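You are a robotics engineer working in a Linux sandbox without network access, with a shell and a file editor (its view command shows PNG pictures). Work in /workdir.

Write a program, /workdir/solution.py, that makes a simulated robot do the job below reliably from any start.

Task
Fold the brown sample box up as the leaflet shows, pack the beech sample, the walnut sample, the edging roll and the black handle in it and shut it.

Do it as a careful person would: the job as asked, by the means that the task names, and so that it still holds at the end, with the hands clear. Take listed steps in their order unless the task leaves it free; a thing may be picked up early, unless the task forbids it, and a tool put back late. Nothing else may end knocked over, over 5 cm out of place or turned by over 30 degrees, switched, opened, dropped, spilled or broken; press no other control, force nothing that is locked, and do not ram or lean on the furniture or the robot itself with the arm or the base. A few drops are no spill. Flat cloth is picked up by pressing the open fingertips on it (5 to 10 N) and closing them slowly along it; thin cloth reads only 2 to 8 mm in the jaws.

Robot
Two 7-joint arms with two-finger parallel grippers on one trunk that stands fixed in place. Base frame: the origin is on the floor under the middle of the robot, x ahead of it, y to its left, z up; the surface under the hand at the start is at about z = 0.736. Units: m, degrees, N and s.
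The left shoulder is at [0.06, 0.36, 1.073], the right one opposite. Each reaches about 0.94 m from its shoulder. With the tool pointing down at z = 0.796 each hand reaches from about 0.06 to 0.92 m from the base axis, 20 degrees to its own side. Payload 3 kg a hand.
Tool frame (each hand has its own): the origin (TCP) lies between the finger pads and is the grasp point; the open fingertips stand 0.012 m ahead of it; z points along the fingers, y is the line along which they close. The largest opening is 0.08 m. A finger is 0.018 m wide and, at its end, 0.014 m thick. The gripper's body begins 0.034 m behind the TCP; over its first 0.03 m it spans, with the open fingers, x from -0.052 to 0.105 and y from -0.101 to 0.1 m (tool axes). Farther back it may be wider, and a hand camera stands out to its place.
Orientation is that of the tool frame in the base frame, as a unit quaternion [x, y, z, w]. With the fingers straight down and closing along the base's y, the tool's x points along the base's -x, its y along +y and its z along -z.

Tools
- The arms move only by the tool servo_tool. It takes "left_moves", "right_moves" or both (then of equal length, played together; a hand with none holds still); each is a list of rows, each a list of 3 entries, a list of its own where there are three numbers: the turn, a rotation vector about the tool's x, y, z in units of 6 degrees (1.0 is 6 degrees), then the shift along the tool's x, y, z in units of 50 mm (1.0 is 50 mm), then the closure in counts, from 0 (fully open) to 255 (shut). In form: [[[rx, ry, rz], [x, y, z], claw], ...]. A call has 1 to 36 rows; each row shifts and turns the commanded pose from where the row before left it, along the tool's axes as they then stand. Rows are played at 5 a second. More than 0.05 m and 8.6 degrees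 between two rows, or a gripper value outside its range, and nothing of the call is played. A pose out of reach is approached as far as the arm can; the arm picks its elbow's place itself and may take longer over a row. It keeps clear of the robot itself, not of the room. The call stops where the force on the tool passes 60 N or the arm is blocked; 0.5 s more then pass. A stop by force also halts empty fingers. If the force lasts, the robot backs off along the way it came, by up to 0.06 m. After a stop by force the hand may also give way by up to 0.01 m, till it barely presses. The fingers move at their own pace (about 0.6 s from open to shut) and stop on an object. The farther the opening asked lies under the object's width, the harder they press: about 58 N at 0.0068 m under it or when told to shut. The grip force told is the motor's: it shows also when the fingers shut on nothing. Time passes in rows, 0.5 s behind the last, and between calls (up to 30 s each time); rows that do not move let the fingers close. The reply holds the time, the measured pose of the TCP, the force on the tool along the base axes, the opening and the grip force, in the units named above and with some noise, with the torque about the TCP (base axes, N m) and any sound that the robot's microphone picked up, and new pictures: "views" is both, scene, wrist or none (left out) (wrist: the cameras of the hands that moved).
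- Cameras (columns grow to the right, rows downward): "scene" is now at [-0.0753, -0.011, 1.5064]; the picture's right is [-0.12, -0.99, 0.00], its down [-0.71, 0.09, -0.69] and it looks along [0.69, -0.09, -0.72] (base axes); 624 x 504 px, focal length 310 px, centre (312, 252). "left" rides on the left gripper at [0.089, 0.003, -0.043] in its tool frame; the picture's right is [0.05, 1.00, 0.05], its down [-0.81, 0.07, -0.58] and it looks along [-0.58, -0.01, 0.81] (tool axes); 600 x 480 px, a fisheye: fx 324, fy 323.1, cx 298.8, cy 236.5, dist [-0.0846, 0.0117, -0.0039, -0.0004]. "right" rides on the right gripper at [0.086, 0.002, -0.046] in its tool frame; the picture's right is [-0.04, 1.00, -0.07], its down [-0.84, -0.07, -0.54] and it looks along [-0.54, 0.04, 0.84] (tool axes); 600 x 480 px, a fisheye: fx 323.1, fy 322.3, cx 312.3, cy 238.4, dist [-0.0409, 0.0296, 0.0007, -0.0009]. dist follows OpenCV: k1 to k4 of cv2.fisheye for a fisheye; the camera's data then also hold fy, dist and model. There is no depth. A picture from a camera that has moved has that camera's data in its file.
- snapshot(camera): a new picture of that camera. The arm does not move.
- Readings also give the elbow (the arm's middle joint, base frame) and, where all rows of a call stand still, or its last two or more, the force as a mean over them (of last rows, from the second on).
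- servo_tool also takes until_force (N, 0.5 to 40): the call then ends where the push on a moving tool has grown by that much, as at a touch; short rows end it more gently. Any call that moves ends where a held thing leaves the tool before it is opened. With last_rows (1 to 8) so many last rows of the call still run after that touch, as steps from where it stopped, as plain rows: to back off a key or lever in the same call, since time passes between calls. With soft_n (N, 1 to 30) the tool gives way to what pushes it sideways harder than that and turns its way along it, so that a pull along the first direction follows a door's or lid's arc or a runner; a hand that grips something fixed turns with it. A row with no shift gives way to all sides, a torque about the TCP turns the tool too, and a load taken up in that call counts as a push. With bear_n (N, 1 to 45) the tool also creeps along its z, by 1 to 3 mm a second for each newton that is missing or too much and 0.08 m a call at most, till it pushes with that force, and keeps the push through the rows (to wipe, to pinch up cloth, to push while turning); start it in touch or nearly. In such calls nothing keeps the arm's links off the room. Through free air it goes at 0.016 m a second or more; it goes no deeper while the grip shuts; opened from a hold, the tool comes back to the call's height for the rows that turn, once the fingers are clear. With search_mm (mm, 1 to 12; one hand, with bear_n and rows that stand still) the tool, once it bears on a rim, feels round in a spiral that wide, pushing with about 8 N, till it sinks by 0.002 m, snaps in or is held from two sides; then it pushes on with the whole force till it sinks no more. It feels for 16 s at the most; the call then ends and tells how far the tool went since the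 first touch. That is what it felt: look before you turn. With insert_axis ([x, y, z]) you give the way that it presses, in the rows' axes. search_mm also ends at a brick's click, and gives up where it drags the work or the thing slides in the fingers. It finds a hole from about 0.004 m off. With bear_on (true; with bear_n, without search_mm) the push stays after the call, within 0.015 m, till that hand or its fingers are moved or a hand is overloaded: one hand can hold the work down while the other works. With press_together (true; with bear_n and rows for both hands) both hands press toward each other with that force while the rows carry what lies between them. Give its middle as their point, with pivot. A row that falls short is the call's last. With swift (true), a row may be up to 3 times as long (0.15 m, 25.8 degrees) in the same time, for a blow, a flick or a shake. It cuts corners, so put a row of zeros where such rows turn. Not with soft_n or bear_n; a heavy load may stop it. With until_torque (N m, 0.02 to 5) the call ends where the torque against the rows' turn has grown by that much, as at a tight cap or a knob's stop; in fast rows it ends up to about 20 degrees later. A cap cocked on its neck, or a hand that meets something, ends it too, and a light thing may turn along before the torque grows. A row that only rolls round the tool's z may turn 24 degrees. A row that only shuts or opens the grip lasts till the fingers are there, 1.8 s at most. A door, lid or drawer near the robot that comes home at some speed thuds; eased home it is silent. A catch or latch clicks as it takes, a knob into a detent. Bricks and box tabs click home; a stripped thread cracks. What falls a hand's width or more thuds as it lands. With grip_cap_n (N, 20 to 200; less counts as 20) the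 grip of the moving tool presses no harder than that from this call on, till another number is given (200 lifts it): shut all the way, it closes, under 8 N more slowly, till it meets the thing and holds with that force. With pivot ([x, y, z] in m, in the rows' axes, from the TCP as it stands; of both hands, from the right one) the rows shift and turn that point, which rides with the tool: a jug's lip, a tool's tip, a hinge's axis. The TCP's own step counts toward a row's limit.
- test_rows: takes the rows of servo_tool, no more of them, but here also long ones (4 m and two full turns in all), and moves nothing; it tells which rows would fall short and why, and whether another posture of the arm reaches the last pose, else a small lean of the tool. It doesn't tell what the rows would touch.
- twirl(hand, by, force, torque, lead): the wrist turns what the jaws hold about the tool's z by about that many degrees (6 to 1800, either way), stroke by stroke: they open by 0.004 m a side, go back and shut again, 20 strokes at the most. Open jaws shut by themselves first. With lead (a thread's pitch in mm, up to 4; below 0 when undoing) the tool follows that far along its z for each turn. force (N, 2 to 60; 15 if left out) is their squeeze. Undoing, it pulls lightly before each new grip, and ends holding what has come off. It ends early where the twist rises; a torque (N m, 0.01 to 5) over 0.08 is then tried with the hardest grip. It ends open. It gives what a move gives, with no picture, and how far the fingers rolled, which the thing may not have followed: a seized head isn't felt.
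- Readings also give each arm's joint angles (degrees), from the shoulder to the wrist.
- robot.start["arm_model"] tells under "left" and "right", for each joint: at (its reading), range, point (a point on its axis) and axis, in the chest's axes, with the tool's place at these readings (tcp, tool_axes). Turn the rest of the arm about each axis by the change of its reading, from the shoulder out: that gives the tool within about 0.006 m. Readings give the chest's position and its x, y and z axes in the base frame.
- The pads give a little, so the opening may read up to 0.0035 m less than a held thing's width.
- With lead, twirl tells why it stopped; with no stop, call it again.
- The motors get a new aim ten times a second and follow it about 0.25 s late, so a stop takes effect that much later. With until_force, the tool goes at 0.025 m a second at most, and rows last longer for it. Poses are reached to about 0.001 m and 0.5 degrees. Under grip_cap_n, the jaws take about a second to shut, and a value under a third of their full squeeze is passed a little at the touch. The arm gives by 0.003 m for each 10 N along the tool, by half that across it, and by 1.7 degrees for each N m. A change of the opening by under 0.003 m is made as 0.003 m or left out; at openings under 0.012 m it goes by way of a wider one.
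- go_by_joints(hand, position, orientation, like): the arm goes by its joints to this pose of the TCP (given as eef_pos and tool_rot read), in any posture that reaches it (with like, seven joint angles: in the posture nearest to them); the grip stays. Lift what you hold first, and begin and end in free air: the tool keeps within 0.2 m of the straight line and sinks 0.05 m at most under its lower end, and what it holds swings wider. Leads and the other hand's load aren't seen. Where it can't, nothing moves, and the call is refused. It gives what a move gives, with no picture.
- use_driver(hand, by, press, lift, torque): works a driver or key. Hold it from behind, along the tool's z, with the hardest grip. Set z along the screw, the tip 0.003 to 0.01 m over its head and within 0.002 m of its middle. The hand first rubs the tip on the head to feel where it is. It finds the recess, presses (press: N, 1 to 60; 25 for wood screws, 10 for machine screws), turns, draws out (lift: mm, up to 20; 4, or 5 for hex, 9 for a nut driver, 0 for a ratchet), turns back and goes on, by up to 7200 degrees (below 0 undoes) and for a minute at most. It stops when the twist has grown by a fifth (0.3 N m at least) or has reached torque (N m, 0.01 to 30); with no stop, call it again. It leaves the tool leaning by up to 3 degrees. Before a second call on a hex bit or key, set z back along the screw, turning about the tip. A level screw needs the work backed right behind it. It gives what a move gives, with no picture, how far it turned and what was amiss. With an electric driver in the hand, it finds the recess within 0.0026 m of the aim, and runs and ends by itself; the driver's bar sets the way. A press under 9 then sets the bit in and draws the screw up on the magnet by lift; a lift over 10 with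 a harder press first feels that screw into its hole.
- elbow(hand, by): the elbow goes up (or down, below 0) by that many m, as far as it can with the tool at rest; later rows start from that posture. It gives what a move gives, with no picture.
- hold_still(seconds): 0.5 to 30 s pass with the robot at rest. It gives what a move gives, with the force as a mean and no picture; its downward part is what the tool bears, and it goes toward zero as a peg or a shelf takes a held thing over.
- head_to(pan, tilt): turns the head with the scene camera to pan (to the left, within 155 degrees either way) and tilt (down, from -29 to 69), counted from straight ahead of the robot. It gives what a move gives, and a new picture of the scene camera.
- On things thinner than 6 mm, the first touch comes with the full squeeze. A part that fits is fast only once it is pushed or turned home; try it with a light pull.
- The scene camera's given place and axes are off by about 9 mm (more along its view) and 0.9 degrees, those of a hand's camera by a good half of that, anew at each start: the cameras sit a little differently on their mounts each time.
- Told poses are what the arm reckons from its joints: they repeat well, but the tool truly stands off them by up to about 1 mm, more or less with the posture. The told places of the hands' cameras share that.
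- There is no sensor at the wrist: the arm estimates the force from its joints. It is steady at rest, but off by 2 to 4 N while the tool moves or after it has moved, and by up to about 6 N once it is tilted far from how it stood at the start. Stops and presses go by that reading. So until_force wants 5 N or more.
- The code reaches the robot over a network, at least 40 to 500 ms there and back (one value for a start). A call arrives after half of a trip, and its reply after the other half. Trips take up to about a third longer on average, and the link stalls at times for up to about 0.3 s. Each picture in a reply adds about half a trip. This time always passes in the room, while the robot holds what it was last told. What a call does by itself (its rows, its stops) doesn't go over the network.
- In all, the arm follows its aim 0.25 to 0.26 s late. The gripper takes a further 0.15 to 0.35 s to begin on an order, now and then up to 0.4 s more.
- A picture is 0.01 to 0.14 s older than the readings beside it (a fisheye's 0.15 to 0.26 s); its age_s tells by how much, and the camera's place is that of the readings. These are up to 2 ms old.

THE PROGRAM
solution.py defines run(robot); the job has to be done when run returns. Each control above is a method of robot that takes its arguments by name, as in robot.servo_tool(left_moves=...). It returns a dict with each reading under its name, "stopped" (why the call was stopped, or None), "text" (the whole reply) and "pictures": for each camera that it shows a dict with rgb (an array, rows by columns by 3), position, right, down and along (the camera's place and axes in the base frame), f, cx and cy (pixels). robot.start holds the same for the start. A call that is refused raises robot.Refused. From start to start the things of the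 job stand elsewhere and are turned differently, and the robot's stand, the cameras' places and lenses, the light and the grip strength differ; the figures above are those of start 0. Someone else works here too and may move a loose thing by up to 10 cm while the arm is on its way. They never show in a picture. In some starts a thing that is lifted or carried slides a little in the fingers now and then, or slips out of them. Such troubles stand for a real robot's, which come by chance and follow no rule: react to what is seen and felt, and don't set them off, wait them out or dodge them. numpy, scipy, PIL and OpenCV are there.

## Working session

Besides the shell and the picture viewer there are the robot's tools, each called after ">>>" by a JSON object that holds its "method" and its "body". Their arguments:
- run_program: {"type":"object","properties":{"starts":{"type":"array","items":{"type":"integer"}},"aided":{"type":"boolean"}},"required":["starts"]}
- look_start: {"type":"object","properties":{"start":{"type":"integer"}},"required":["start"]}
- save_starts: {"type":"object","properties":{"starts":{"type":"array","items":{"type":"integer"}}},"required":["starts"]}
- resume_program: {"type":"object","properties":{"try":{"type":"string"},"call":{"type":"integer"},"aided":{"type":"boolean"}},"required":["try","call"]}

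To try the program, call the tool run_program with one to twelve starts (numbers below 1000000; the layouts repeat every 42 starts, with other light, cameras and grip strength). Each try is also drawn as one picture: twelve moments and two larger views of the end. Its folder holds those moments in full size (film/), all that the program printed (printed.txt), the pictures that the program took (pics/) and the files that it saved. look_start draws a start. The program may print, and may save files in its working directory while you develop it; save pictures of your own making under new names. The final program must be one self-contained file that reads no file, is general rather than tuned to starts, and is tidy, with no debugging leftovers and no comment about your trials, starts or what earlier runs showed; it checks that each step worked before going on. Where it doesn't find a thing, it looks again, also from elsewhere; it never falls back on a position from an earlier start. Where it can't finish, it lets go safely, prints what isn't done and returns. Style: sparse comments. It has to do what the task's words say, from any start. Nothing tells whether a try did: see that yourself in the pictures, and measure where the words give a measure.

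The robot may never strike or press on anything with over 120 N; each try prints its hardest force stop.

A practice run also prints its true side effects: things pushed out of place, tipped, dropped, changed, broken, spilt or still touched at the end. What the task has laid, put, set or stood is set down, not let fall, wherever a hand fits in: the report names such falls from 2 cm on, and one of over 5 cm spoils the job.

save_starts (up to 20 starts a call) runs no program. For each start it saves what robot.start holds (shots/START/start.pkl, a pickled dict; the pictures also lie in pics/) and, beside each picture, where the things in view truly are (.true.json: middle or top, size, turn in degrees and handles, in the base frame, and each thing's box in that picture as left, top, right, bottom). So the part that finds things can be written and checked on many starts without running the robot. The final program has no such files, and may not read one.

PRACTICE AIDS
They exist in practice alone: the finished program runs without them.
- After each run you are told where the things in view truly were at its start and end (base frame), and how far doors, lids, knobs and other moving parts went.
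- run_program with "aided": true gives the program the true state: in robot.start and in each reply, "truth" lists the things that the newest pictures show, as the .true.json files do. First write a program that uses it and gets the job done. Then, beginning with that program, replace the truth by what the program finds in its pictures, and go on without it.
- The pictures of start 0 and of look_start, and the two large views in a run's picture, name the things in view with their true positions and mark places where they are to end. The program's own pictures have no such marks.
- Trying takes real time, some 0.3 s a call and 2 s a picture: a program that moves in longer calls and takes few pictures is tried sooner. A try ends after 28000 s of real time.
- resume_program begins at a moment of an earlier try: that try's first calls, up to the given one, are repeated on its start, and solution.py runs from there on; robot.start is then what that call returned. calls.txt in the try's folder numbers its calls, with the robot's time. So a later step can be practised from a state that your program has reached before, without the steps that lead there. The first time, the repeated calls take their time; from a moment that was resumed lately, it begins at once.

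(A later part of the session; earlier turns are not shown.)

```bash
cd /workdir; ls; wc -l src/*; cat src/f_job.py
```

```text
__pycache__
dev
lib.py
pics
runs
shots
solution.py
src
start0
steps.py
  257 src/a_robot.py
   95 src/b_model.py
  286 src/c_vision.py
   89 src/d_items.py
  195 src/e_place.py
  758 src/f_job.py
  159 src/z_dev.py
 1839 total


SIDES_PLACE, FRONT_PLACE, WINGS_PLACE, LID_PLACE = (540, 110, 100), (500, 140, 128), (660, 100, 100), (550, 70, 10)
SLOTS = {'beech sample': (-10, 39, 273), 'walnut sample': (-1, -31, 272),
         'edging roll': (46, 22, 207), 'black handle': (-52, -19, 275)}
AJAR = {'back': 78, 'lid': 52, 'flap': 58}
SPRUNG_FRONT = {'front': 48, 'top': 55, 'inner': 45}
WING_Y = 238
DWELL = 7


def lid_point(back, lid, along, inward=0.0):
    (cb, sb), (c, s) = cs(back), cs(back + lid)
    return np.array([0, END_Y + WALL * cb + along * c - inward * s, CARD / 2 + WALL * sb + along * s + inward * c])


class Job(Workplace):
    # Holding and moving the box

    def hold(self, hand, spot, R, against=(0, 0), force=33, level=CARD):
        free = hand.force
        self.touch(hand, spot, R, level=level)
        hand.shift(-force / 3 * UP, step=4)
        felt = self.box[:3, :3].T @ hand.force
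        deeper = np.clip((force - felt[2] + free[2]) / 2.5, -3, 19 - hand.give[2])
        self.shift(hand, (*(felt[:2] + 3 * np.array(against)) / 3.5, -deeper), step=3)

    def pinch(self, s, y, azimuth, lean=0, z=30):
        hand, R = self.hands[s], down(azimuth, lean)
        hand.move(self.at((s * 90, y, 80), R, 50), self.at((s * 90, y, 62), R, 50), step=20)
        self.require(hand.lower(*self.at((s * 88, y, z), R)), 'the fingers did not pass the side wall')
        hand.move(self.at((s * SIDE_X, y, z), R, 25))
        hand.grip(0, grip_cap_n=30, may_stop=True)
        self.require(1 < hand.gap < 6, 'the side wall is not between the fingers')

    def let_go(self, hand, height=90):
        hand.grip(50, may_stop=True)
        self.rise(hand, height)

    def carry(self, place):
        hand, first, last = self.right, self.box, self.on_bench(*place)
        grasp = inverse(first) @ hand.aim
        count = 1 + int(max(abs(place[2] - self.yaw) / 4, np.linalg.norm(last[:3, 3] - first[:3, 3]) / 15))
        hand.move(*[(pose(UP) @ blend(first, last, k / count) @ grasp, None) for k in range(1, count + 1)],
                  may_stop=True)
        reached = hand.aim @ inverse(grasp)
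        self.box = self.on_bench(*reached[:2, 3], heading(reached))

    def place_box(self, place):
        right, goal = self.right, self.on_bench(*place)
        for _ in range(4):
            if np.linalg.norm(self.box[:3, 3] - goal[:3, 3]) < 20 and abs(self.yaw - place[2]) < 5:
                return
            azimuth, y = (90, 30) if min(self.yaw, place[2]) > 75 else (270, -30)
            y, lean = (y, 10) if place is SIDES_PLACE else (0, 0)
            self.rest(self.left)
            right.travel(*self.at((-70, y, 130), down(azimuth, lean), 80))
            self.look(right)
            self.pinch(-1, y, azimuth, lean)
            if self.folds['side', 1] < 45:
                self.carry(self.first_place())
            self.carry(place)
            self.let_go(right)
            right.travel(*self.at((-50, y, 130), down(azimuth), 80))
            self.look(right)
        raise Failed('the box could not be moved into place')

    def first_place(self):
        return (np.interp(self.yaw, (60, 100, 145), (580, 540, 500)),
                np.interp(self.yaw, (20, 70, 110, 145), (150, 110, 110, 130)), self.yaw)

    def front_place(self):
        """Where the front wall is folded, drawn back if the left hand would meet the leaflet's stand."""
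        x, y, yaw = FRONT_PLACE
        T = self.on_bench(x, y, yaw) @ pose((-18, -209, 13), rx(20) @ down(0), TIP)
        return x - max(0, 15 - self.stand.distance(apply(T, BODY_POINTS))), y, yaw

    def first_fold(self):
        """Where along the first side the right hand works and how it is turned; where and how the left holds."""
        if self.yaw > 90:
            return 50, 90, (55, -22), down(-30, 15)
        if self.yaw > 40:
            return -50, 90 if self.yaw > 75 else 270, (55, 28), down(30, 15)
        return -50, 270, (52, 68), down(60, 15)

    def slide_blank(self):
        """Draws the blank nearer under the fingertips if the first fold is out of reach."""
        left = self.left
        for _ in range(10):
            self.hover(left, apply(self.box, (0, 30, 0)), 180, 150)
            self.look(left)
            along, azimuth, spot, R = self.first_fold()
            side = self.hinge(('side', -1), along, azimuth)
            holds = [self.at((*spot, z), R)[0] for z in (0, 130)]
            if (left.reaches(*holds) and self.right.reaches(side(65, 0)[0], side(0, 0)[0], side(-45, 0, 15)[0])
                    and self.stand.distance(apply(holds[0], BODY_POINTS)) > 8):
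                return
            way = self.on_bench(*self.first_place())[:3, 3] - self.box[:3, 3]
            self.hold(left, (0, 30), down(180 - self.yaw, 10), force=22)
            left.shift(way * min(1, 60 / np.linalg.norm(way)), step=4)
            self.rise(left, 40)
        raise Failed('the blank lies out of reach')

    # Folding

    def hinge(self, name, along, azimuth):
        """Gives waypoints for the shut fingers' inner edge: (out from the crease, up, roll outward)."""
        _, crease, direction, _ = PANELS[name]
        frame = pose((crease[0] or along, crease[1] or along, 0), rz(direction))
        tip = (0, -14 * np.sign(cs(azimuth - direction)[1]), 12)
        R = down(azimuth - direction)
        return lambda out, up, roll=0: (self.box @ frame @ pose((out, 0, up), ry(roll) @ R, tip), 0)

    def lever(self, hand, name, spot, width, squeeze):
        """Lifts a flat panel's edge by the friction of a fingertip pressed against it."""
        outward = self.box[:3, :3] @ rz(PANELS[name][2])[:, 0]
        hand.move(spot(width + 10, 25), spot(width + 10, 8), step=25)
        hand.move(spot(width + 10, -2), step=1.2)
        bench = self.height(hand)
        hand.move(spot(width + 10, bench), spot(width + 7, bench), step=1.5)
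        free, reach = hand.force @ outward, width - 2
        for _ in range(6):
            hand.move(spot(reach, bench - 0.3), step=3)
            give = hand.give @ outward
            pressed = (give + (hand.force @ outward - free) / 3.4) / 2
            if pressed > squeeze:
                break
            reach = max(width - 16, reach - squeeze - 0.9 + max(pressed, 0))
        crease, radius = reach + give - width, width - give

        def arc(angle, extra=0):
            c, s = cs(angle)
            return spot(crease + (radius + extra) * c + CARD * s, bench - 1.2 + (radius + extra) * s, 0.15 * angle)

        hand.move(*[arc(angle) for angle in range(6, 49, 6)], *[arc(48)] * 12)
        hand.move(arc(36, 2), arc(26, 6), spot(crease + width + 6, 12, 8))
        if pressed > squeeze / 2:
            self.box = pose(np.clip(crease, -5, 5) * outward) @ self.box

    def fold_over(self, hand, spot, width, top):
        """Pushes a lifted panel on to the angle `top` and keeps it there while the crease sets."""
        def push(angle):
            c, s = cs(angle)
            roll = np.interp(angle, (20, 50, 95, 125, 160), (14, 22, 26, 24, 17))
            return spot((width - 10) * c + 1.5 * s, 1.5 + (width - 10) * s - 1.5 * c, roll)

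        hand.move(spot(width + 4, 6, 10), spot(width - 6, 7, 12), *map(push, np.linspace(20, top - 12, 9)), step=6)
        hand.move(push(top), step=3)
        self.rig.wait(DWELL)
        hand.move(*map(push, np.linspace(top, top / 2, 5)), step=10)
        hand.move(spot(40, 40, 25), spot(45, 80, 10), spot(42, 110, 10))

    def stand_up(self, hand, name, along, azimuth, width, top, least):
        middle = self.hinge(name, {'side': along / 5, 'wing': WING_Y}.get(name[0], along), azimuth)
        spot = self.hinge(name, along, azimuth)
        hand.travel(*spot(width + 10, 110))
        if self.folds[name]:
            self.measure_fold(self.view(hand), name)
        for squeeze in (3.5, 4.5):
            if self.folds[name] < 22:
                self.lever(hand, name, middle, width, squeeze)
            self.folds[name] = 0.57 * top
            self.fold_over(hand, spot, width, top)
            if self.measure_fold(self.view(hand), name) > least:
                return
        raise Failed('a panel does not stand up')

    def fold_side(self, s):
        if s < 0:
            self.slide_blank()
            along, azimuth, spot, R = self.first_fold()
        else:
            self.place_box(SIDES_PLACE)
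            along, azimuth, spot, R = -52, 90, (-40, 35), down(150)
        holder = self.hands[-s]
        holder.travel(*self.at((*spot, 130), R, 80))
        self.look(holder)
        self.hold(holder, spot, R, (s, 0))
        self.stand_up(self.hands[s], ('side', s), along, azimuth, WALL, 161, 78)
        self.folds['ear', s, 1] = self.folds['ear', s, -1] = -26
        self.shift(self.hands[s], (s * 60, 0, 0))
        self.rise(holder, 100)

    def fold_ear(self, s, e):
        hand, outward, top = self.hands[s], np.array([0.0, e, 0.0]), 153 + 3 * e
        c, sn = cs(86)
        upward, inward = np.array([s * c, 0, sn]), np.array([-s * sn, 0, c])

        def push(angle, up, roll, jaw, off=0, radius=43):
            c, sn = cs(angle)
            behind = 1.5 + off + 7 * abs(c) + 9 * abs(sn)
            point = (s * SIDE_X, e * EAR_Y, 1.5) + up * upward + radius * (c * outward + sn * inward)
            return self.at(point + behind * (sn * outward - c * inward), ry(s * roll) @ down(90), jaw,
                           (0, -s * (jaw / 2 + 7), 12))

        def over(angle, up=25):
            return push(angle, up, 5, 52, radius=40)

        self.place_box(SIDES_PLACE)
        self.part_hands()
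        self.rig.move({other: other.route(*self.at((side * 160, side * s * e * 90, 120), down(90), 50))
                       for side, other in self.hands.items()})
        self.left.settle()
        self.right.settle()
        self.look(self.hands[s * e])
        self.pinch(-s, -e * 45, 90)
        hand.move(push(-30, 85, 19, 0, 10), push(-30, 21, 19, 0, 10), step=20)
        hand.move(*[push(angle, 21, 19, 0) for angle in range(-30, 81, 10)])
        hand.move(push(88, 24, 8, 0), push(88, 24, 6, 26), *[push(88, 24, 5, 52)] * 2)
        hand.move(*map(over, np.linspace(100, top, 6)))
        self.rig.wait(DWELL)
        hand.move(*map(over, np.linspace(top, 60, 6)), over(60, 100))
        self.folds['ear', s, e] = 90
        self.let_go(self.hands[-s])
        self.part_hands()
        self.shift(self.hands[-s], (-s * 130, 0, 0))
        hand.move(self.at((s * 50, 10 + 35 * e, 130), down(90), 80))
        self.look(hand, ('side', s), ('ear', s, e))
        self.require(self.folds['ear', s, e] > 70, 'the ear does not stay in')

    def part_hands(self):
        paths = {}
        for s, hand in self.hands.items():
            way = max(0, 170 - s * apply(inverse(self.box), hand.aim[:3, 3])[0])
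            paths[hand] = [(pose(s * way * self.box[:3, 0]) @ hand.aim, None)]
        self.rig.move(paths)

    def astride(self, y, z, roll, width, jaw=None):
        """The left fingers either side of the front wall, the outer one's tip at y and z."""
        return self.at((30, y, z), rx(roll) @ down(0), width if jaw is None else jaw, (0, width / 2, 12))

    def raise_front(self):
        """Lifts the box to get the left fingers under the front panels, then rolls these over the ears."""
        left, right = self.left, self.right
        holding = right.aim

        def outer(x, y, z, roll, jaw):
            return self.at((x, y, z), rx(roll) @ down(0), jaw, (0, -jaw / 2 - 14, 12))

        def lift(by):
            return pose(self.box[:3, :3] @ (0.08 * max(by, 0), 0, by)) @ holding, None

        def wall(angle):
            radius, (c, s) = np.interp(angle, (15, 40, 60, 90), (93, 91, 91, 92)), cs(angle)
            return outer(np.interp(angle, (30, 90), (-18, 30)), -END_Y - radius * c, radius * s,
                         min(30, 0.4 * angle + 17), np.interp(angle, (45, 85), (0, 44)))

        def rim(angle):
            c, s = cs(angle)
            return outer(30, -83 + 42 * s - 1.5 * c, 50.4 + 42 * c + 1.5 * s, 30, 44)

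        self.rig.move({left: [outer(-18, -195, 60, 20, 0), outer(-18, -195, 13, 20, 0)], right: [lift(0), lift(40)]},
                      step=15)
        left.move(outer(-18, -178, 13, 20, 0), step=5)
        self.rig.move({left: [outer(-18, -173, 22, 22, 0)], right: [lift(-4)]}, step=5)
        self.require(right.give[2] < 12, 'the box slid in the fingers')
        left.move(*map(wall, range(15, 86, 5)))
        left.move(*map(rim, range(6, 61, 6)))

    def lock_front(self):
        """Squeezes the inner wall against the ears and presses its tabs into their slots. True if they click."""
        left, clicks = self.left, self.rig.clicks
        for step in ((-88, 38, 30, 44), (-86, 32, 26, 44), (-86, 30, 18, 44), (-86, 28, 10, 39), (-85, 26, 0, 34),
                     (-84, 20, 0, 28), (-84, 7, -3, 28), (-83, 11, -3, 28)):
            left.move(self.astride(*step), step=6, swing=4, grip_cap_n=200)
            if left.give[2] > 9:
                return False
        for _ in range(16):
            left.move(*[self.astride(-83, 11, -1, width, 0) for width in np.linspace(left.gap - 8, 10, 8)],
                      may_stop=True)
            self.rig.wait(3)
            if left.gap < 10.2:
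                break
            left.move(self.astride(-83, 11, -1, left.gap + 6), may_stop=True)
        if not 4 < left.gap < 10.2:
            return False
        left.move(*[self.astride(-83, 10, 0, 10, 0)] * 3, grip_cap_n=20, may_stop=True)
        for z in (0, -4, -7, -10):
            left.move(self.astride(-83, z, 0, 10, 0), step=1.5, may_stop=True)
            if left.force[2] > 38:
                break
        self.rig.wait(2)
        left.grip(40, may_stop=True)
        self.rise(left, 80)
        self.hold(left, (15, -113), down(0), level=WALL + CARD)
        self.rig.wait(1)
        self.rise(left, 80)
        return self.rig.clicks > clicks

    def fold_front(self):
        left, right = self.left, self.right
        self.place_box(self.front_place())
        right.travel(*self.at((-80, 45, 110), down(90, 20)))
        self.pinch(-1, 45, 90, 20)
        left.travel(*self.at((40, -200, 120), down(0), 80))
        self.look(left)
        if self.folds['front']:
            left.move(*[self.astride(y, z, 30, 44) for y, z in ((-180, 100), (-180, 44), (-97, 44))], step=8)
        else:
            self.raise_front()
        if not self.lock_front():
            if left.gap > 4:
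                self.folds.update(SPRUNG_FRONT)
            left.grip(70, may_stop=True)
            self.rise(left)
            raise Failed('the tabs did not click home')
        self.folds.update({name: 90 for wall in ('front', ('side', 1), ('side', -1)) for name in carried_by(wall)})
        left.move(self.astride(-83, 130, 0, 10, 80))
< truncated lines 328-473 >
...ame @ grasp)):
                return grasp, jaw
        return None

    @staticmethod
    def above(T):
        return pose(30 * UP) @ T @ pose((0, 0, -70))

    def work_zone(self):
        """Distance map (5 mm cells from x = 0, y = -700) to all that the box and the fingers will sweep."""
        outline = np.array([(*corner, 0) for panel in PANELS.values() for corner in panel[3]])
        stops = [self.box] + [self.on_bench(*place) for place in
                              (self.first_place(), SIDES_PLACE, self.front_place(), WINGS_PLACE, LID_PLACE)]
        along = self.first_fold()[0]
        shapes = [apply(stops[0], [(-175, along - 12, 0), (-175, along + 12, 0), (0, along, 0)]),
                  apply(stops[4], [(-205, WING_Y - 15, 0), (-205, WING_Y + 45, 0), (0, WING_Y, 0)])]
        for leg, (first, last) in enumerate(zip(stops, stops[1:])):
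            shape = outline if leg < 3 else np.maximum(outline, (-200, -85, 0))
            shapes += [apply(blend(first, last, share), shape) for share in np.linspace(0, 1, 16)]
        free = np.ones((280, 240), np.uint8)
        for shape in shapes:
            cv2.fillConvexPoly(free, cv2.convexHull(np.round((shape[:, :2] + (0, 700)) / 5).astype(np.int32)), 0)
        distance = 5 * cv2.distanceTransform(free, cv2.DIST_L2, 5)
        return lambda points: map_coordinates(distance, [(points[:, 1] + 700) / 5, points[:, 0] / 5], order=1).min()

    def parking(self, hand, name, grasp, zone):
        item, options = self.items[name], []
        rightmost = min([-185] + [other.place[1] for other in self.items.values()])
        fingers = apply(grasp, gripper_points(min(80, item.size[0] + 12)))
        twist = heading(grasp)
        for x in range(440, 790, 20):
            for y in np.arange(-80, rightmost - 1, -15):
                for azimuth in 180 - hand.side * np.arange(0, 226 if hand is self.left else 181, 45):
                    spot = Block(self.on_bench(x, y, azimuth - twist), item.size)
                    points = spot.points()
                    if zone(points) < 22:
                        continue
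                    room = min(clearance(points, self.obstacles(name)) - 8,
                               clearance(apply(spot.frame, fingers), self.obstacles(name)))
                    if room > 4:
                        way = np.linalg.norm(spot.place - item.place)
                        turned = abs(azimuth - wrap(heading(item.frame @ grasp), hand.mid_azimuth))
                        options.append((way + turned / 3 + 6 * max(0, 30 - room), spot))
        for _, spot in sorted(options, key=lambda option: option[0]):
            upright = pose(spot.place + (25, 0, 0), down(250), TIP)
            if hand.reaches(spot.frame @ grasp) and self.right.reaches(upright):
                return spot
        return None

    def pick(self, hand, name, leans=(0,)):
        """Takes an item, looking at it from above and once more from close by. Gives the grasp."""
        for _ in range(6):
            plan = self.best_grasp(hand, name, leans)
            self.require(plan, f'the {name} cannot be reached')
            before = self.items[name]
            self.rest(self.hands[-hand.side])
            self.rise(hand, 110)
            hand.travel(self.above(before.frame @ plan[0]), 80)
            self.find_item(hand, name)
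            plan = self.best_grasp(hand, name, leans)
            if not plan or np.linalg.norm(self.above(self.items[name].frame @ plan[0])[:3, 3] - hand.aim[:3, 3]) > 60:
                continue
            item, (grasp, jaw) = self.items[name], plan
            T = item.frame @ grasp
            hand.move(*hand.route(self.above(T)), (T @ pose((0, 0, -26)), None), step=20)
            if self.sees_item(hand, name) and np.linalg.norm(self.items[name].place - item.place) < 9:
                self.items[name] = item
                hand.grip(jaw)
                if not hand.lower(T):
                    hand.move((self.above(T), None))
                    self.find_items(self.loose_items())
                    continue
                hand.grip(0, grip_cap_n=30, may_stop=True)
                if hand.gap > 4:
                    hand.picked_at = T
                    return grasp
                hand.grip(jaw)
            hand.move((self.above(T), None))
        raise Failed(f'the {name} could not be taken')

    def put(self, hand, T, lift):
        """Carries what the hand holds at that height over the bench and sets it down at T."""
        hand.move((pose(UP * (hand.picked_at[2, 3] + lift - hand.aim[2, 3])) @ hand.aim, None), step=15)
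        hand.move(*hand.route(pose(UP * (hand.aim[2, 3] - T[2, 3])) @ T), step=25)
        self.require(hand.gap > 4, 'the item slipped from the fingers')
        hand.move((pose(22 * UP) @ T, None), step=12)
        self.release(hand, T)
        self.rise(hand, 100)

    def release(self, hand, T):
        """Sets the item down, then shuts the jaws just above it: one that clings to a pad is felt and wiped off."""
        for wipe in (0, 3, 4, 4, 4, 4):
            hand.lower(pose(-0.5 * UP) @ T)
            hand.grip(min(80, hand.gap + 9), may_stop=True)
            clear = pose(18 * UP) @ hand.aim
            if wipe:
                hand.lower(pose(-wipe * UP) @ hand.aim)
            hand.move((clear, None), (clear, None), step=9)
            hand.grip(0, may_stop=True)
            if hand.gap < 4:
                hand.picked_at = None
                return
        raise Failed('the item clings to the fingers')

    def clear_bench(self, names=ITEMS):
        """Sets aside what lies in the way of the folding, or too far off or hemmed in for an upright grasp."""
        zone, leans = self.work_zone(), (0, 12, 18, -15, -25, -35, -42)

        def can_move(hand, name):
            plan = self.best_grasp(hand, name, leans)
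            return plan and self.parking(hand, name, plan[0], zone)

        for _ in range(8):
            todo = [name for name in names if not self.best_grasp(self.right, name)
                    or self.folds['flap'] < 20 and zone(self.items[name].points()) < 12]
            beside = [other for other in self.loose_items()
                      if any(self.items[name].distance(self.items[other].points()) < 30 for name in todo)]
            jobs = (job for group in (todo, beside) for job in product((self.right, self.left), group))
            hand, name = next((job for job in jobs if can_move(*job)), (None, None))
            if name is None:
                break
            grasp = self.pick(hand, name, leans)
            spot = self.parking(hand, name, grasp, zone)
            self.require(spot, f'there is no room for the {name}')
            self.put(hand, spot.frame @ grasp, 68 if self.folds['side', -1] > 20 else 32)
            self.items[name] = spot
            hand.grip(80)
            self.find_item(hand, name)
        self.require(not todo, f'the {" and the ".join(todo)} could not be set aside')
        self.rest(self.right)

    def room_in_box(self, name):
        """How far an item keeps from the back wall and from where the wings and the flap will be."""
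        item = self.items[name]
        points = circle(item.place, item.size[0] / 2) if name == 'edging roll' else item.points()
        return np.min((75, 73) - np.abs(apply(inverse(self.box), points)[:, :2] - (0, 5)))

    def loose_items(self):
        return [name for name in self.items if self.room_in_box(name) < -14]

    def pack(self, name):
        hand = self.right
        self.place_box(LID_PLACE)
        if not self.best_grasp(hand, name):
            if name not in self.loose_items():
                return
            self.clear_bench([name])
        grasp = self.pick(hand, name)
        x, y, azimuth = SLOTS[name]
        spot = self.box @ pose((x, y, CARD), rz(azimuth - heading(grasp)))
        self.put(hand, spot @ grasp, 68)
        self.items[name] = Block(spot, self.items[name].size)
        hand.travel(*self.at((0, 10, 130), down(270), 80))
        self.look(hand)
        self.find_item(hand, name)
        self.require(self.room_in_box(name) > -2, f'the {name} does not lie clear inside the box')

    # Shutting

    def behind_lid(self, back, lid, roll, along, jaw=0):
        """The left fingers under the lid: by their shanks while it is low, then by their tips."""
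        R = rx(-roll) @ down(180)
        if back + lid + roll < 90:
            point = lid_point(back, lid, 155, -1.5) + (155 - along) * R[:, 2]
        else:
            point = lid_point(back, lid, along, -1.5)
        return self.at(point, R, jaw, (0, -13 - jaw / 2, 12))

    def lid_swing(self, back, jaw=0):
        return self.behind_lid(back, 0, np.interp(back, (25, 40), (50, 58)),
                               np.interp(back, (25, 45, 90), (140, 120, 85)), jaw)

    def shut(self):
        left, right = self.left, self.right

        def cradle(angle):
            """The open left jaws astride the lid's crease: one finger on the back wall, one on the lid."""
            c, s = cs(180 - angle)
            roll = 180 - angle + np.degrees(np.arcsin((12.3 * c - 1.5 * s) / 80))
            return self.at((0, END_Y + 1.5, 40), rx(-roll) @ down(180), 80, (0, 40, 12))

        def tuck(angle, flap, radius=31, off=1.5):
            c, s = cs(flap)
            point = lid_point(90, angle - 90, FLAP_Y - LID_Y) + (0, radius * c + off * s, radius * s - off * c)
            return self.at(point, down(270, 25), 0, (-9, 0, 12))

        if self.folds['lid'] < 10:
            self.place_box(LID_PLACE)
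        right.travel(*self.at((0, -130, 130), down(270, 40), 60))
        self.hold(right, (0, -79), down(270, 40), force=12, level=WALL + CARD)
        left.settle()
        self.folds.update(AJAR)
        left.move(self.at((0, 340, 110), rx(-45) @ down(180), 0),
                  *[self.lid_swing(back, np.interp(back, (40, 80), (0, 80))) for back in range(25, 91, 5)])
        left.move(*[self.behind_lid(90, lid, 58, 84, 80) for lid in range(5, 31, 5)])
        left.move(*map(cradle, (125, 130, 135, 139)), step=6)
        self.rig.wait(3)
        self.shift(right, (0, 0, 8))
        right.move(self.at((0, -150, 90), down(270, 35), 0), self.at((0, -150, 165), down(270, 25)))
        left.move(*map(cradle, (144, 150, 157)), step=4)
        right.move(tuck(147, 200, off=12), tuck(157, 200, off=12), step=12)
        right.move(*[tuck(157, flap) for flap in (210, 220, 230, 240, 250, 258, 266)], step=4)
        for angle, flap, radius in ((160, 269, 31), (163, 271, 29), (166, 272, 22), (169, 272, 15)):
            self.rig.move({left: [cradle(angle)], right: [tuck(angle, flap, radius)]}, step=3)
            self.require(left.give[2] < 5, 'the lid jams')
        self.shift(right, (0, -30, 15))
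        left.move(cradle(175), cradle(180), step=3)
        self.require(left.give[2] < 6, 'something keeps the lid up')
        self.rig.wait(DWELL)
        self.shift(left, (0, 10, 25))
        self.rest(left)
        right.travel(*self.at((0, -110, 130), down(270, 10), 80))
        self.rig.wait(5)
        self.require(self.is_shut(right), 'the lid does not stay shut')
        self.rest(right)

    def is_shut(self, hand):
        """Whether the lid lies level and hides all that is in the box."""
        self.folds.update(back=90, lid=90, flap=90)
        contours = self.look(hand).contours
        sides = np.concatenate([trace([(x, 220), (x, FLAP_Y)], 0, 4) for x in (-83.4, 83.4)])
        lids = [self.box @ panel_frames({**self.folds, 'lid': angle})['lid'] for angle in range(88, 93)]
        level = any(agreement(contours, moved(lid, sides)).sum() > 0.3 * len(sides) for lid in lids)
        face = contours.project(apply(self.box, shell((-70, 70), (-55, -12), (WALL, WALL + CARD), 1.5)))
        if level and np.linalg.norm(sample(smooth(contours.field, 2), face), axis=1).mean() < 0.07:
            return True
        self.folds.update(AJAR)
        return False

    # The whole job

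    def stand_back(self):
        """Sets down what is held, lets go of the box and takes both hands away."""
        for hand in sorted((self.left, self.right), key=self.height, reverse=True):
            with suppress(Failed):
                if hand.picked_at is not None and hand.gap > 4:
                    self.put(hand, hand.picked_at, max(25, hand.aim[2, 3] - hand.picked_at[2, 3]))
            hand.picked_at = None
            with suppress(Failed):
                if hand.gap > hand.jaw + 1.5:
                    hand.grip(min(80, hand.gap + 25), may_stop=True)
                hand.move((hand.aim @ pose((0, 0, -50)), None), step=15)
            with suppress(Failed):
                self.rest(hand)
            hand.settle()

    def take_stock(self):
        """After a failure: finds the box again, and clears away any item that has come into its way."""
        try:
            self.hover(self.right, self.box[:3, 3], 250, 230)
            self.look(self.right)
        except Failed:
            self.rest(self.right)
            self.find_box()
            self.hover(self.right, self.box[:3, 3], 250, 230)
            self.look(self.right)
        if self.folds['flap'] < 20:
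            try:
                self.find_items(ITEMS)
                self.clear_bench()
            except Failed:
                self.stand_back()
        self.rest(self.right)

    def steps(self):
        yield 'finding the things', self.survey
        yield 'making room', self.clear_bench
        for s in (-1, 1):
            yield 'folding the sides', partial(self.fold_side, s)
        for s, e in ((-1, -1), (1, 1), (-1, 1), (1, -1)):
            yield 'folding the ears', partial(self.fold_ear, s, e)
        yield 'folding the front wall', self.fold_front
        yield 'folding the back wall', self.fold_back
        for s in (-1, 1):
            yield 'folding the lid wings', partial(self.fold_wing, s)
        yield 'folding the lid flap', self.fold_flap
        for name in SLOTS:
            yield f'packing the {name}', partial(self.pack, name)
        yield 'shutting the box', self.shut

    def attempt(self, step):
        """Tries a step up to five times. Gives what went wrong last, or None once it has worked."""
        problem = None
        for _ in range(5):
            try:
                if problem and step != self.survey:
                    self.take_stock()
                step()
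                return None
            except (Failed, ValueError) as failure:
                problem = str(failure)
                self.stand_back()
        return problem


def run(robot):
    job = Job(robot)
    steps = list(job.steps())
    for index, (name, step) in enumerate(steps):
        problem = job.attempt(step)
        if problem:
            remaining = dict.fromkeys(title for title, _ in steps[index:])
            print(f'Stopped while {name}: {problem}. Not done: {", ".join(remaining)}.')
            return
    print('The box is folded, packed and shut.')
```

```bash
cd /workdir; sed -n 325,476p src/f_job.py
```

```text
        hand.travel(*self.at((70 * hand.side, -20, 130), down(90), 80))
        self.look(hand)
        self.pinch(hand.side, y, 90, lean)

    def leave(self, hand):
        self.let_go(hand, 130)
        self.shift(hand, (130 * hand.side, 0, 0))

    def fold_back(self):
        """Lifts the box to get a right finger under the lid's edge, then swings the back wall up with the lid."""
        left, right = self.left, self.right

        def under(back, lid=0, lift=0, off=0, out=0):
            angle = np.interp(back, (10, 35), (54, 25))
            c, s = cs(angle)
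            T, jaw = self.straddle(-1, angle, 80, 42 * c - 22 + out, 42 * s - 40 + off, back=back, lid=lid)
            return pose(lift * UP) @ T, jaw

        self.place_box(WINGS_PLACE)
        right.travel(*self.at((-190, 200, 170), down(90), 80))
        self.steady(left, -45, -17)
        lowered = pose(-3 * UP) @ left.aim
        left.shift(48 * UP, step=8)
        right.travel(*under(-2, 0, 48, 10, 90))
        right.move(under(-2, 0, 48, 10), under(-2, 0, 48), step=12)
        self.rig.move({left: [(lowered, None)], right: [under(16, 3)]}, step=4)
        self.require(left.give[2] < 10, 'the box slid in the fingers')
        right.move(*[under(back, back / 8) for back in range(20, 91, 5)])
        self.rig.wait(DWELL)
        self.folds['back'] = 40
        right.move(*map(under, range(90, 35, -6)), under(36, out=65))
        self.leave(left)
        self.look_at_lid(right)
        self.require(self.folds['back'] > 28, 'the back wall does not stay up')

    def raise_wing(self, s):
        """Takes a wing loosely between the jaws and turns it up, so that a finger will fit under it."""
        hand, holder, slot = self.hands[s], self.hands[-s], partial(self.straddle, s)
        self.steady(holder, -20)
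        self.look(hand, 'back')
        hand.travel(*slot(35, 80, 110))
        hand.move(slot(35, 80, 50), slot(35, 80, 18), step=12)
        hand.follow(*[slot(angle, 8, 22) for angle in range(35, 86, 10)])
        self.rig.wait(DWELL)
        self.folds['wing', s] = 40
        hand.follow(*[slot(angle, 34, 22) for angle in (85, 65, 45)])
        hand.move(slot(45, 34, 90), step=12)
        self.leave(holder)

    @contextmanager
    def lid_laid_down(self, holder, spot, R, against):
        """Tips the box back till its lid lies on the bench, and holds it there."""
        back = self.folds['back']

        def on_lid(angle, off=0):
            lid = self.box @ panel_frames({**self.folds, 'back': angle})['lid']
            return lid @ pose((*spot, CARD + off), R, (9, 0, 12)), 60

        holder.travel(*on_lid(back, 90))
        holder.move(on_lid(back, 12), step=20)
        holder.move(*map(on_lid, np.linspace(back, 4, 8)), step=8)
        self.folds['back'] = 0
        try:
            self.hold(holder, spot, R, against)
            yield
        finally:
            self.folds['back'] = back
        holder.move(on_lid(0), step=4)
        holder.move(*map(on_lid, np.linspace(4, back, 8)), step=8)
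        holder.move(on_lid(back, 90))

    def fold_wing(self, s):
        hand, holder, name = self.hands[s], self.hands[-s], ('wing', s)
        spot, R = ((68, 208), down(0, 18)) if s < 0 else ((-45, 168), down(180, 15))
        self.place_box(WINGS_PLACE)
        self.rest(holder)
        self.look_at_lid(hand, name)
        if self.folds[name] < 26:
            self.raise_wing(s)
        self.rest(hand)
        self.look_at_lid(holder)
        with self.lid_laid_down(holder, spot, R, (s, 0)):
            self.stand_up(hand, name, 240 + 5 * s, 90, 42.1, 158, 80)
            self.rest(hand)

    def fold_flap(self):
        left, right = self.left, self.right
        self.place_box(LID_PLACE)
        right.travel(*self.at((0, 70, 170), down(270), 80))
        self.look(right, 'back')
        with self.lid_laid_down(right, (0, 175), down(270, 10), (0, 1)):
            self.stand_up(left, 'flap', 0, 180, 41.9, 102, 40)
            self.shift(left, (0, 60, 20))
            self.rest(left)

    # Packing

    def obstacles(self, name):
        blocks = [self.stand] + [item for other, item in self.items.items() if other != name]
        if self.folds['front'] > 45:
            walls = [(SIDE_X, 0, 4, 166), (-SIDE_X, 0, 4, 166), (0, -EAR_Y, 176, 10), (0, EAR_Y, 176, 4)]
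            blocks += [Block(self.box @ pose((x, y, 0)), (length, width, 50)) for x, y, length, width in walls]
            blocks.append(Block(self.box @ pose((0, END_Y, 0), rx(self.folds['back']), (0, -165, 0)), (170, 170, 45)))
        return blocks

    def grasps(self, name, leans):
        """Yields (cost, pose in the item's frame, opening, width) for the ways to take an item."""
        length, width, height = self.items[name].size
        sides = [(0, width), (180, width)] + [(90, length), (270, length)] * bool(any(leans) and length < 70)
        skews = (0, 20, -20, 40, -40)[:1 if not any(leans) else 5 if name == 'black handle' else 3]
        ways = [(side + skew, (span + 18 * abs(cs(skew)[1])) / cs(skew)[0], abs(skew) / 2 + (span - width) / 2)
                for (side, span), skew in product(sides, skews)]
        if name == 'edging roll':
            ways = [(azimuth, width, 0) for azimuth in range(0, 360, 20)]
        for (azimuth, span, cost), lean, spare in product(ways, leans, (30, 14)):
            for short in (0, 10) if lean < -20 and name != 'edging roll' else (0,):
                grasp = pose((0, 0, 0.36 * height), down(azimuth, lean), (9 * np.sign(lean), 0, 12))
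                grasp[:2, 3] -= apply(grasp, (0, 0, 6))[:2] + short * np.array(cs(90 * round(azimuth / 90)))
                yield cost + abs(lean) / 2 + (spare < 20) * 4 + short, grasp, min(80, span + spare)

    def best_grasp(self, hand, name, leans=(0,)):
        item, options = self.items[name], []
        for cost, grasp, jaw in self.grasps(name, leans):
            T = item.frame @ grasp
            room = clearance(apply(T, gripper_points(jaw)), self.obstacles(name))
            twist = abs(wrap(heading(T) - hand.mid_azimuth))
            if room > 1 and twist < 140:
                options.append((cost + 2 * max(0, 12 - room) + twist / 40, grasp, jaw))
        for _, grasp, jaw in sorted(options, key=lambda option: option[0]):
            if hand.reaches(item.frame @ grasp, self.above(item.frame @ grasp)):
                return grasp, jaw
        return None

    @staticmethod
    def above(T):
        return pose(30 * UP) @ T @ pose((0, 0, -70))

    def work_zone(self):
        """Distance map (5 mm cells from x = 0, y = -700) to all that the box and the fingers will sweep."""
        outline = np.array([(*corner, 0) for panel in PANELS.values() for corner in panel[3]])
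        stops = [self.box] + [self.on_bench(*place) for place in
                              (self.first_place(), SIDES_PLACE, self.front_place(), WINGS_PLACE, LID_PLACE)]
        along = self.first_fold()[0]
        shapes = [apply(stops[0], [(-175, along - 12, 0), (-175, along + 12, 0), (0, along, 0)]),
                  apply(stops[4], [(-205, WING_Y - 15, 0), (-205, WING_Y + 45, 0), (0, WING_Y, 0)])]
        for leg, (first, last) in enumerate(zip(stops, stops[1:])):
            shape = outline if leg < 3 else np.maximum(outline, (-200, -85, 0))
            shapes += [apply(blend(first, last, share), shape) for share in np.linspace(0, 1, 16)]
        free = np.ones((280, 240), np.uint8)
        for shape in shapes:
            cv2.fillConvexPoly(free, cv2.convexHull(np.round((shape[:, :2] + (0, 700)) / 5).astype(np.int32)), 0)
        distance = 5 * cv2.distanceTransform(free, cv2.DIST_L2, 5)
```

```bash
cd /workdir; cat src/a_robot.py src/b_model.py
```

```text
"""Folds the sample box, packs the four samples into it and shuts it.

Lengths are in mm and angles in degrees. The box frame has its origin on the bench under the middle
of the base, y toward the lid and z up.
"""
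from contextlib import contextmanager, suppress
from copy import copy
from functools import cached_property, lru_cache, partial
from itertools import product

import cv2
import numpy as np
from scipy.ndimage import map_coordinates, maximum_filter
from scipy.optimize import least_squares
from scipy.spatial.transform import Rotation

TIP = (0, 0, 12)
UP = np.array([0.0, 0.0, 1.0])


class Failed(Exception):
    pass


def cs(angle):
    return np.cos(np.radians(angle)), np.sin(np.radians(angle))


def turn(vector):
    return cv2.Rodrigues(np.radians(np.asarray(vector, float)))[0]


def turn_vector(R):
    return Rotation.from_matrix(R).as_rotvec(degrees=True)


def rx(angle):
    return turn((angle, 0, 0))


def ry(angle):
    return turn((0, angle, 0))


def rz(angle):
    return turn((0, 0, angle))


def wrap(angle, middle=0.0, period=360.0):
    return (angle - middle + period / 2) % period - period / 2 + middle


def down(azimuth, lean=0, roll=0):
    """Tool down with its camera toward azimuth; the body leans that way and rolls to the left of it."""
    return rz(azimuth) @ rx(-roll) @ ry(lean) @ np.diag([1.0, -1.0, -1.0])


def pose(point=(0, 0, 0), R=np.eye(3), at=(0, 0, 0)):
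    """The pose with rotation R that brings its own point `at` to `point`."""
    T = np.eye(4)
    T[:3, :3] = R
    T[:3, 3] = np.asarray(point, float) - R @ np.asarray(at, float)
    return T


def apply(T, points):
    return np.asarray(points, float) @ T[:3, :3].T + T[:3, 3]


def inverse(T):
    return pose((0, 0, 0), T[:3, :3].T, T[:3, 3])


def heading(T):
    return np.degrees(np.arctan2(T[1, 0], T[0, 0]))


def blend(A, B, share):
    R = A[:3, :3] @ turn(share * turn_vector(A[:3, :3].T @ B[:3, :3]))
    return pose(A[:3, 3] + share * (B[:3, 3] - A[:3, 3]), R)


class Hand:
    """One arm. A path is a list of (pose, opening); an opening of None keeps the jaws as they are."""

    def __init__(self, rig, name):
        self.rig, self.name = rig, name
        self.side = 1 if name == 'left' else -1
        self.model = {key: np.array(value, float) for key, value in rig.arm_model[name].items()}
        self.mid_azimuth = 110 if name == 'left' else 250
        self.mount = np.eye(4)
        self.card_colour = None
        self.picked_at = None
        self.aim, self.jaw = self.pose, self.gap

    @property
    def pose(self):
        reply = self.rig.reply
        R = Rotation.from_quat(reply[self.name + '_tool_rot']).as_matrix()
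        return pose(1000 * np.array(reply[self.name + '_eef_pos']), R)

    @property
    def force(self):
        return np.array(self.rig.reply[self.name + '_force'])

    @property
    def gap(self):
        return 1000 * self.rig.reply[self.name + '_finger_gap']

    @property
    def joints(self):
        return np.array(self.rig.reply[self.name + '_joint angles'])

    @property
    def give(self):
        return apply(self.pose, TIP) - apply(self.aim, TIP)

    def forward(self, joints):
        model, T = self.model, self.rig.chest
        points, axes = [], []
        for point, axis, angle in zip(1000 * model['point'], model['axis'], joints - model['at']):
            points.append(apply(T, point))
            axes.append(T[:3, :3] @ axis)
            T = T @ pose(point, turn(axis * angle / np.linalg.norm(axis)), point)
        return T @ pose(1000 * model['tcp'], model['tool_axes'].T), np.array(points), np.array(axes)

    def posture(self, T):
        """Joint angles for T with the elbow up and a little outward, or None if it is out of reach."""
        low, high = self.model['range'].T
        low, high = low + (3, 3, 3, 38, 3, 3, 3), high - 3
        way = T[:3, 3] - apply(self.rig.chest, 1000 * self.model['point'][0])
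        bearing = np.degrees(np.arctan2(way[1], way[0]))
        wrist = -self.side * (bearing + 180 - wrap(heading(T), self.mid_azimuth))
        for swivel in (np.interp(np.hypot(*way[:2]), (400, 580), (15, 35)), 10, -10):
            joints = np.clip([-self.side * bearing - swivel, 35, swivel, 110, 0, 35, wrist], low, high)
            for _ in range(30):
                now, points, axes = self.forward(joints)
                error = np.r_[T[:3, 3] - now[:3, 3], 4 * turn_vector(T[:3, :3] @ now[:3, :3].T)]
                if np.linalg.norm(error) < 0.5:
                    return joints
                J = np.c_[np.radians(np.cross(axes, now[:3, 3] - points)), 4 * axes].T
                J[:, 2] = 0
                step = J.T @ np.linalg.solve(J @ J.T + 0.05 * np.eye(6), error)
                joints = np.clip(joints + step * min(1, 15 / np.abs(step).max()), low, high)
        return None

    def reaches(self, *poses):
        return all(self.posture(T) is not None for T in poses)

    def move(self, *path, **options):
        return self.rig.move({self: path}, **options)

    def shift(self, by, jaw=None, **options):
        return self.move((pose(by) @ self.aim, jaw), **options)

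    def grip(self, jaw, **options):
        return self.move((self.aim, jaw), **options)

    def follow(self, *path):
        """Moves slowly with card loose between the jaws, and goes on where its coming free ends a call."""
        for waypoint in path:
            for _ in range(6):
                stopped = self.move(waypoint, step=5, swing=5, may_stop=True)
                if 'left the tool' not in (stopped or ''):
                    break
            if stopped:
                raise Failed(f'a move was stopped: {stopped}')

    def lower(self, T, jaw=None):
        """Goes to T gently. False if something is in the way."""
        stopped = self.move((T, jaw), step=4, until_force=10, may_stop=True)
        return not stopped and self.give[2] < 3

    def route(self, T, jaw=None):
        """A straight path to T that turns the wrist the way its range allows."""
        first, last = (wrap(heading(P), self.mid_azimuth) for P in (self.aim, T))
        A, B = (pose(P[:3, 3], rz(-heading(P)) @ P[:3, :3]) for P in (self.aim, T))
        path = []
        for share in np.linspace(0, 1, 2 + int(abs(last - first) / 60))[1:]:
            P = blend(A, B, share)
            path.append((pose(P[:3, 3], rz(first + share * (last - first)) @ P[:3, :3]), jaw))
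        return path

    def travel(self, T, jaw=None):
        self.move(*self.route(T, jaw))
        self.settle()

    def settle(self):
        """In free air: brings the elbow clear of the bench and the other arm, and the tool onto its aim."""
        joints = self.posture(self.aim)
        if joints is None:
            return
        elbow_way = self.forward(joints)[1][3] - self.forward(self.joints)[1][3]
        if np.linalg.norm(elbow_way) > 45 or np.linalg.norm(self.give) > 1.8:
            with suppress(Failed):
                self.rig.call('go_by_joints', hand=self.name, position=(self.aim[:3, 3] / 1000).tolist(),
                              orientation=Rotation.from_matrix(self.aim[:3, :3]).as_quat().tolist(),
                              like=joints.tolist())


class Rig:
    def __init__(self, robot):
        self.robot, self.reply = robot, robot.start
        self.arm_model = robot.start['arm_model']
        self.chest = pose(1000 * np.array(self.reply['chest position']), np.array(self.reply['chest axes']).T)
        self.left, self.right = Hand(self, 'left'), Hand(self, 'right')
        self.clicks = 0

    def call(self, tool, **arguments):
        try:
            reply = getattr(self.robot, tool)(**arguments)
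        except self.robot.Refused as refusal:
            raise Failed(f'{tool} was refused: {refusal}') from None
        if 'left_eef_pos' in reply:
            self.reply = reply
        self.clicks += sum(line.count('click') for line in reply['text'].splitlines() if 'heard' in line)
        return reply

    def wait(self, seconds):
        self.call('hold_still', seconds=seconds)

    def move(self, paths, step=45.0, swing=8.0, may_stop=False, **options):
        """Plays the hands' paths together, waypoint by waypoint. Returns why it stopped, if it did."""
        rows = {hand: [] for hand in paths}
        for index in range(max(map(len, paths.values()))):
            goals = {hand: path[min(index, len(path) - 1)] for hand, path in paths.items()}
            changes = {hand: inverse(hand.aim) @ goals[hand][0] for hand in paths}
            turns = {hand: turn_vector(changes[hand][:3, :3]) for hand in paths}
            count = max(max(np.linalg.norm(changes[hand][:3, 3]) / step, np.linalg.norm(turns[hand]) / swing)
                        for hand in paths)
            count = max(1, int(np.ceil(count - 1e-6)))
            for hand, (goal, jaw) in goals.items():
                hand.aim, hand.jaw = goal, hand.jaw if jaw is None else jaw
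                closure = int(round(np.clip(255 * (1 - hand.jaw / 80), 0, 255)))
                for row in range(count):
                    shift = turn(turns[hand] * row / count).T @ changes[hand][:3, 3] / count
                    rows[hand].append([(turns[hand] / count / 6).tolist(), (shift / 50).tolist(), closure])
        stopped = None
        try:
            for first in range(0, len(next(iter(rows.values()))), 36):
                moves = {hand.name + '_moves': rows[hand][first:first + 36] for hand in paths}
                reply = self.call('servo_tool', **moves, **options)
                stopped = reply['stopped']
                if stopped and may_stop:
                    break
                if stopped:
                    raise Failed(f'a move was stopped: {stopped}')
            if not stopped and any(np.linalg.norm(hand.give) > 22 for hand in paths):
                raise Failed('a hand fell short of its aim')
        except Failed:
            for hand in paths:
                hand.aim = hand.pose
            raise
        for hand in paths:
            if stopped or hand.name + ' hand out of reach' in reply['text']:
                hand.aim = hand.pose
        return stopped


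CARD = 3.0
WALL = 49.2
SIDE_X, EAR_Y, END_Y, WING_X, LID_Y, FLAP_Y = 86.5, 78.2, 81.6, 81.9, 130.8, 284.1


def mirrored(half):
    return half + [(-x, y) for x, y in reversed(half)]


def cut_blank():
    """Panel: (parent, a point of its crease, the direction it points in, outline), all lying flat."""
    panels = {
        'base': (None, (0, 0), 0, mirrored([(SIDE_X, -END_Y), (SIDE_X, END_Y)])),
        'front': ('base', (0, -END_Y), -90, mirrored([(88.3, -END_Y), (88.3, -130.5)])),
        'top': ('front', (0, -130.5), -90, mirrored([(84.5, -130.5), (84.5, -137.4)])),
        'inner': ('top', (0, -137.4), -90, mirrored([(83.8, -137.4), (81, -183.5), (65, -183.5), (65, -186.7),
                                                     (31, -186.7), (31, -183.5)])),
        'back': ('base', (0, END_Y), 90, mirrored([(87, END_Y), (87, LID_Y)])),
        'lid': ('back', (0, LID_Y), 90, mirrored([(WING_X, LID_Y), (WING_X, FLAP_Y)])),
        'flap': ('lid', (0, FLAP_Y), 90, mirrored([(78, FLAP_Y), (66.4, 325.5)])),
    }
    wing = [(WING_X, 137), (90, 138.9), (100, 145.6), (110, 158), (123.6, 182), (123.6, 261.7), (WING_X, 278.3)]
    ears = {e: [(90.5, EAR_Y), (90.5, end), (123.8, end), (133.8, end - 20), (133.8, EAR_Y)]
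            for e, end in ((-1, 136.7), (1, 134.6))}
    for s in (1, -1):
        side = [(SIDE_X, -EAR_Y), (SIDE_X + WALL, -EAR_Y), (SIDE_X + WALL, EAR_Y), (SIDE_X, EAR_Y)]
        panels['side', s] = ('base', (s * SIDE_X, 0), 90 - 90 * s, [(s * x, y) for x, y in side])
        panels['wing', s] = ('lid', (s * WING_X, 0), 90 - 90 * s, [(s * x, y) for x, y in wing])
        for e in (1, -1):
            panels['ear', s, e] = (('side', s), (0, e * EAR_Y), 90 * e, [(s * x, e * y) for x, y in ears[e]])
    return panels


PANELS = cut_blank()


def carried_by(name):
    return [name] + [child for other, panel in PANELS.items() if panel[0] == name for child in carried_by(other)]


def panel_frames(folds):
    frames = {None: np.eye(4)}
    for name, (parent, crease, direction, _) in PANELS.items():
        c, s = cs(direction)
        pivot = (*crease, CARD / 2)
        frames[name] = frames[parent] @ pose(pivot, turn(folds[name] * np.array([s, -c, 0])), pivot)
    return frames


def shell(x, y, z, spacing=9):
    axes = [np.linspace(a, b, 2 + int(abs(b - a) / spacing)) for a, b in (x, y, z)]
    grid = np.stack(np.meshgrid(*axes, indexing='ij'), -1)
    outer = np.ones(grid.shape[:3], bool)
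    outer[1:-1, 1:-1, 1:-1] = False
    return grid[outer]


BODY = [((-22, 22), (-101, 101), (-100, -34)), ((-32, 32), (-60, 60), (-100, -45)),
        ((-52, -20), (-28, 28), (-95, -45)), ((-48, 48), (-48, 48), (-260, -100))]
BRACKET = [((70, 105), (-22, 22), (-72, -42)), ((30, 85), (-15, 15), (-100, -70))]
BODY_POINTS = np.concatenate([shell(*block, spacing=16) for block in BODY + BRACKET])


def finger_blocks(jaw):
    blocks = [((-9, 9), (jaw / 2, jaw / 2 + 14), (-14, 12)), ((-10, 10), (jaw / 2, jaw / 2 + 26), (-34, -14))]
    return blocks + [(x, (-y[1], -y[0]), z) for x, y, z in blocks]


def gripper_points(jaw):
    return np.concatenate([BODY_POINTS] + [shell(*block) for block in finger_blocks(jaw)])


class Block:
    """A thing on the bench: a frame under its middle with x along it, and its length, width and height."""

    def __init__(self, frame, size):
        self.frame, self.size = frame, np.array(size, float)

    @property
    def place(self):
        return self.frame[:3, 3]

    def points(self):
        length, width, height = self.size
        return apply(self.frame, shell((-length / 2, length / 2), (-width / 2, width / 2), (0, height), 12))

    def distance(self, points):
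        excess = np.abs(apply(inverse(self.frame), points) - UP * self.size / 2) - self.size / 2
        return (np.linalg.norm(np.maximum(excess, 0), axis=-1) + np.minimum(excess.max(-1), 0)).min(-1)


def clearance(points, blocks):
    return np.min([block.distance(points) for block in blocks], axis=0)
```

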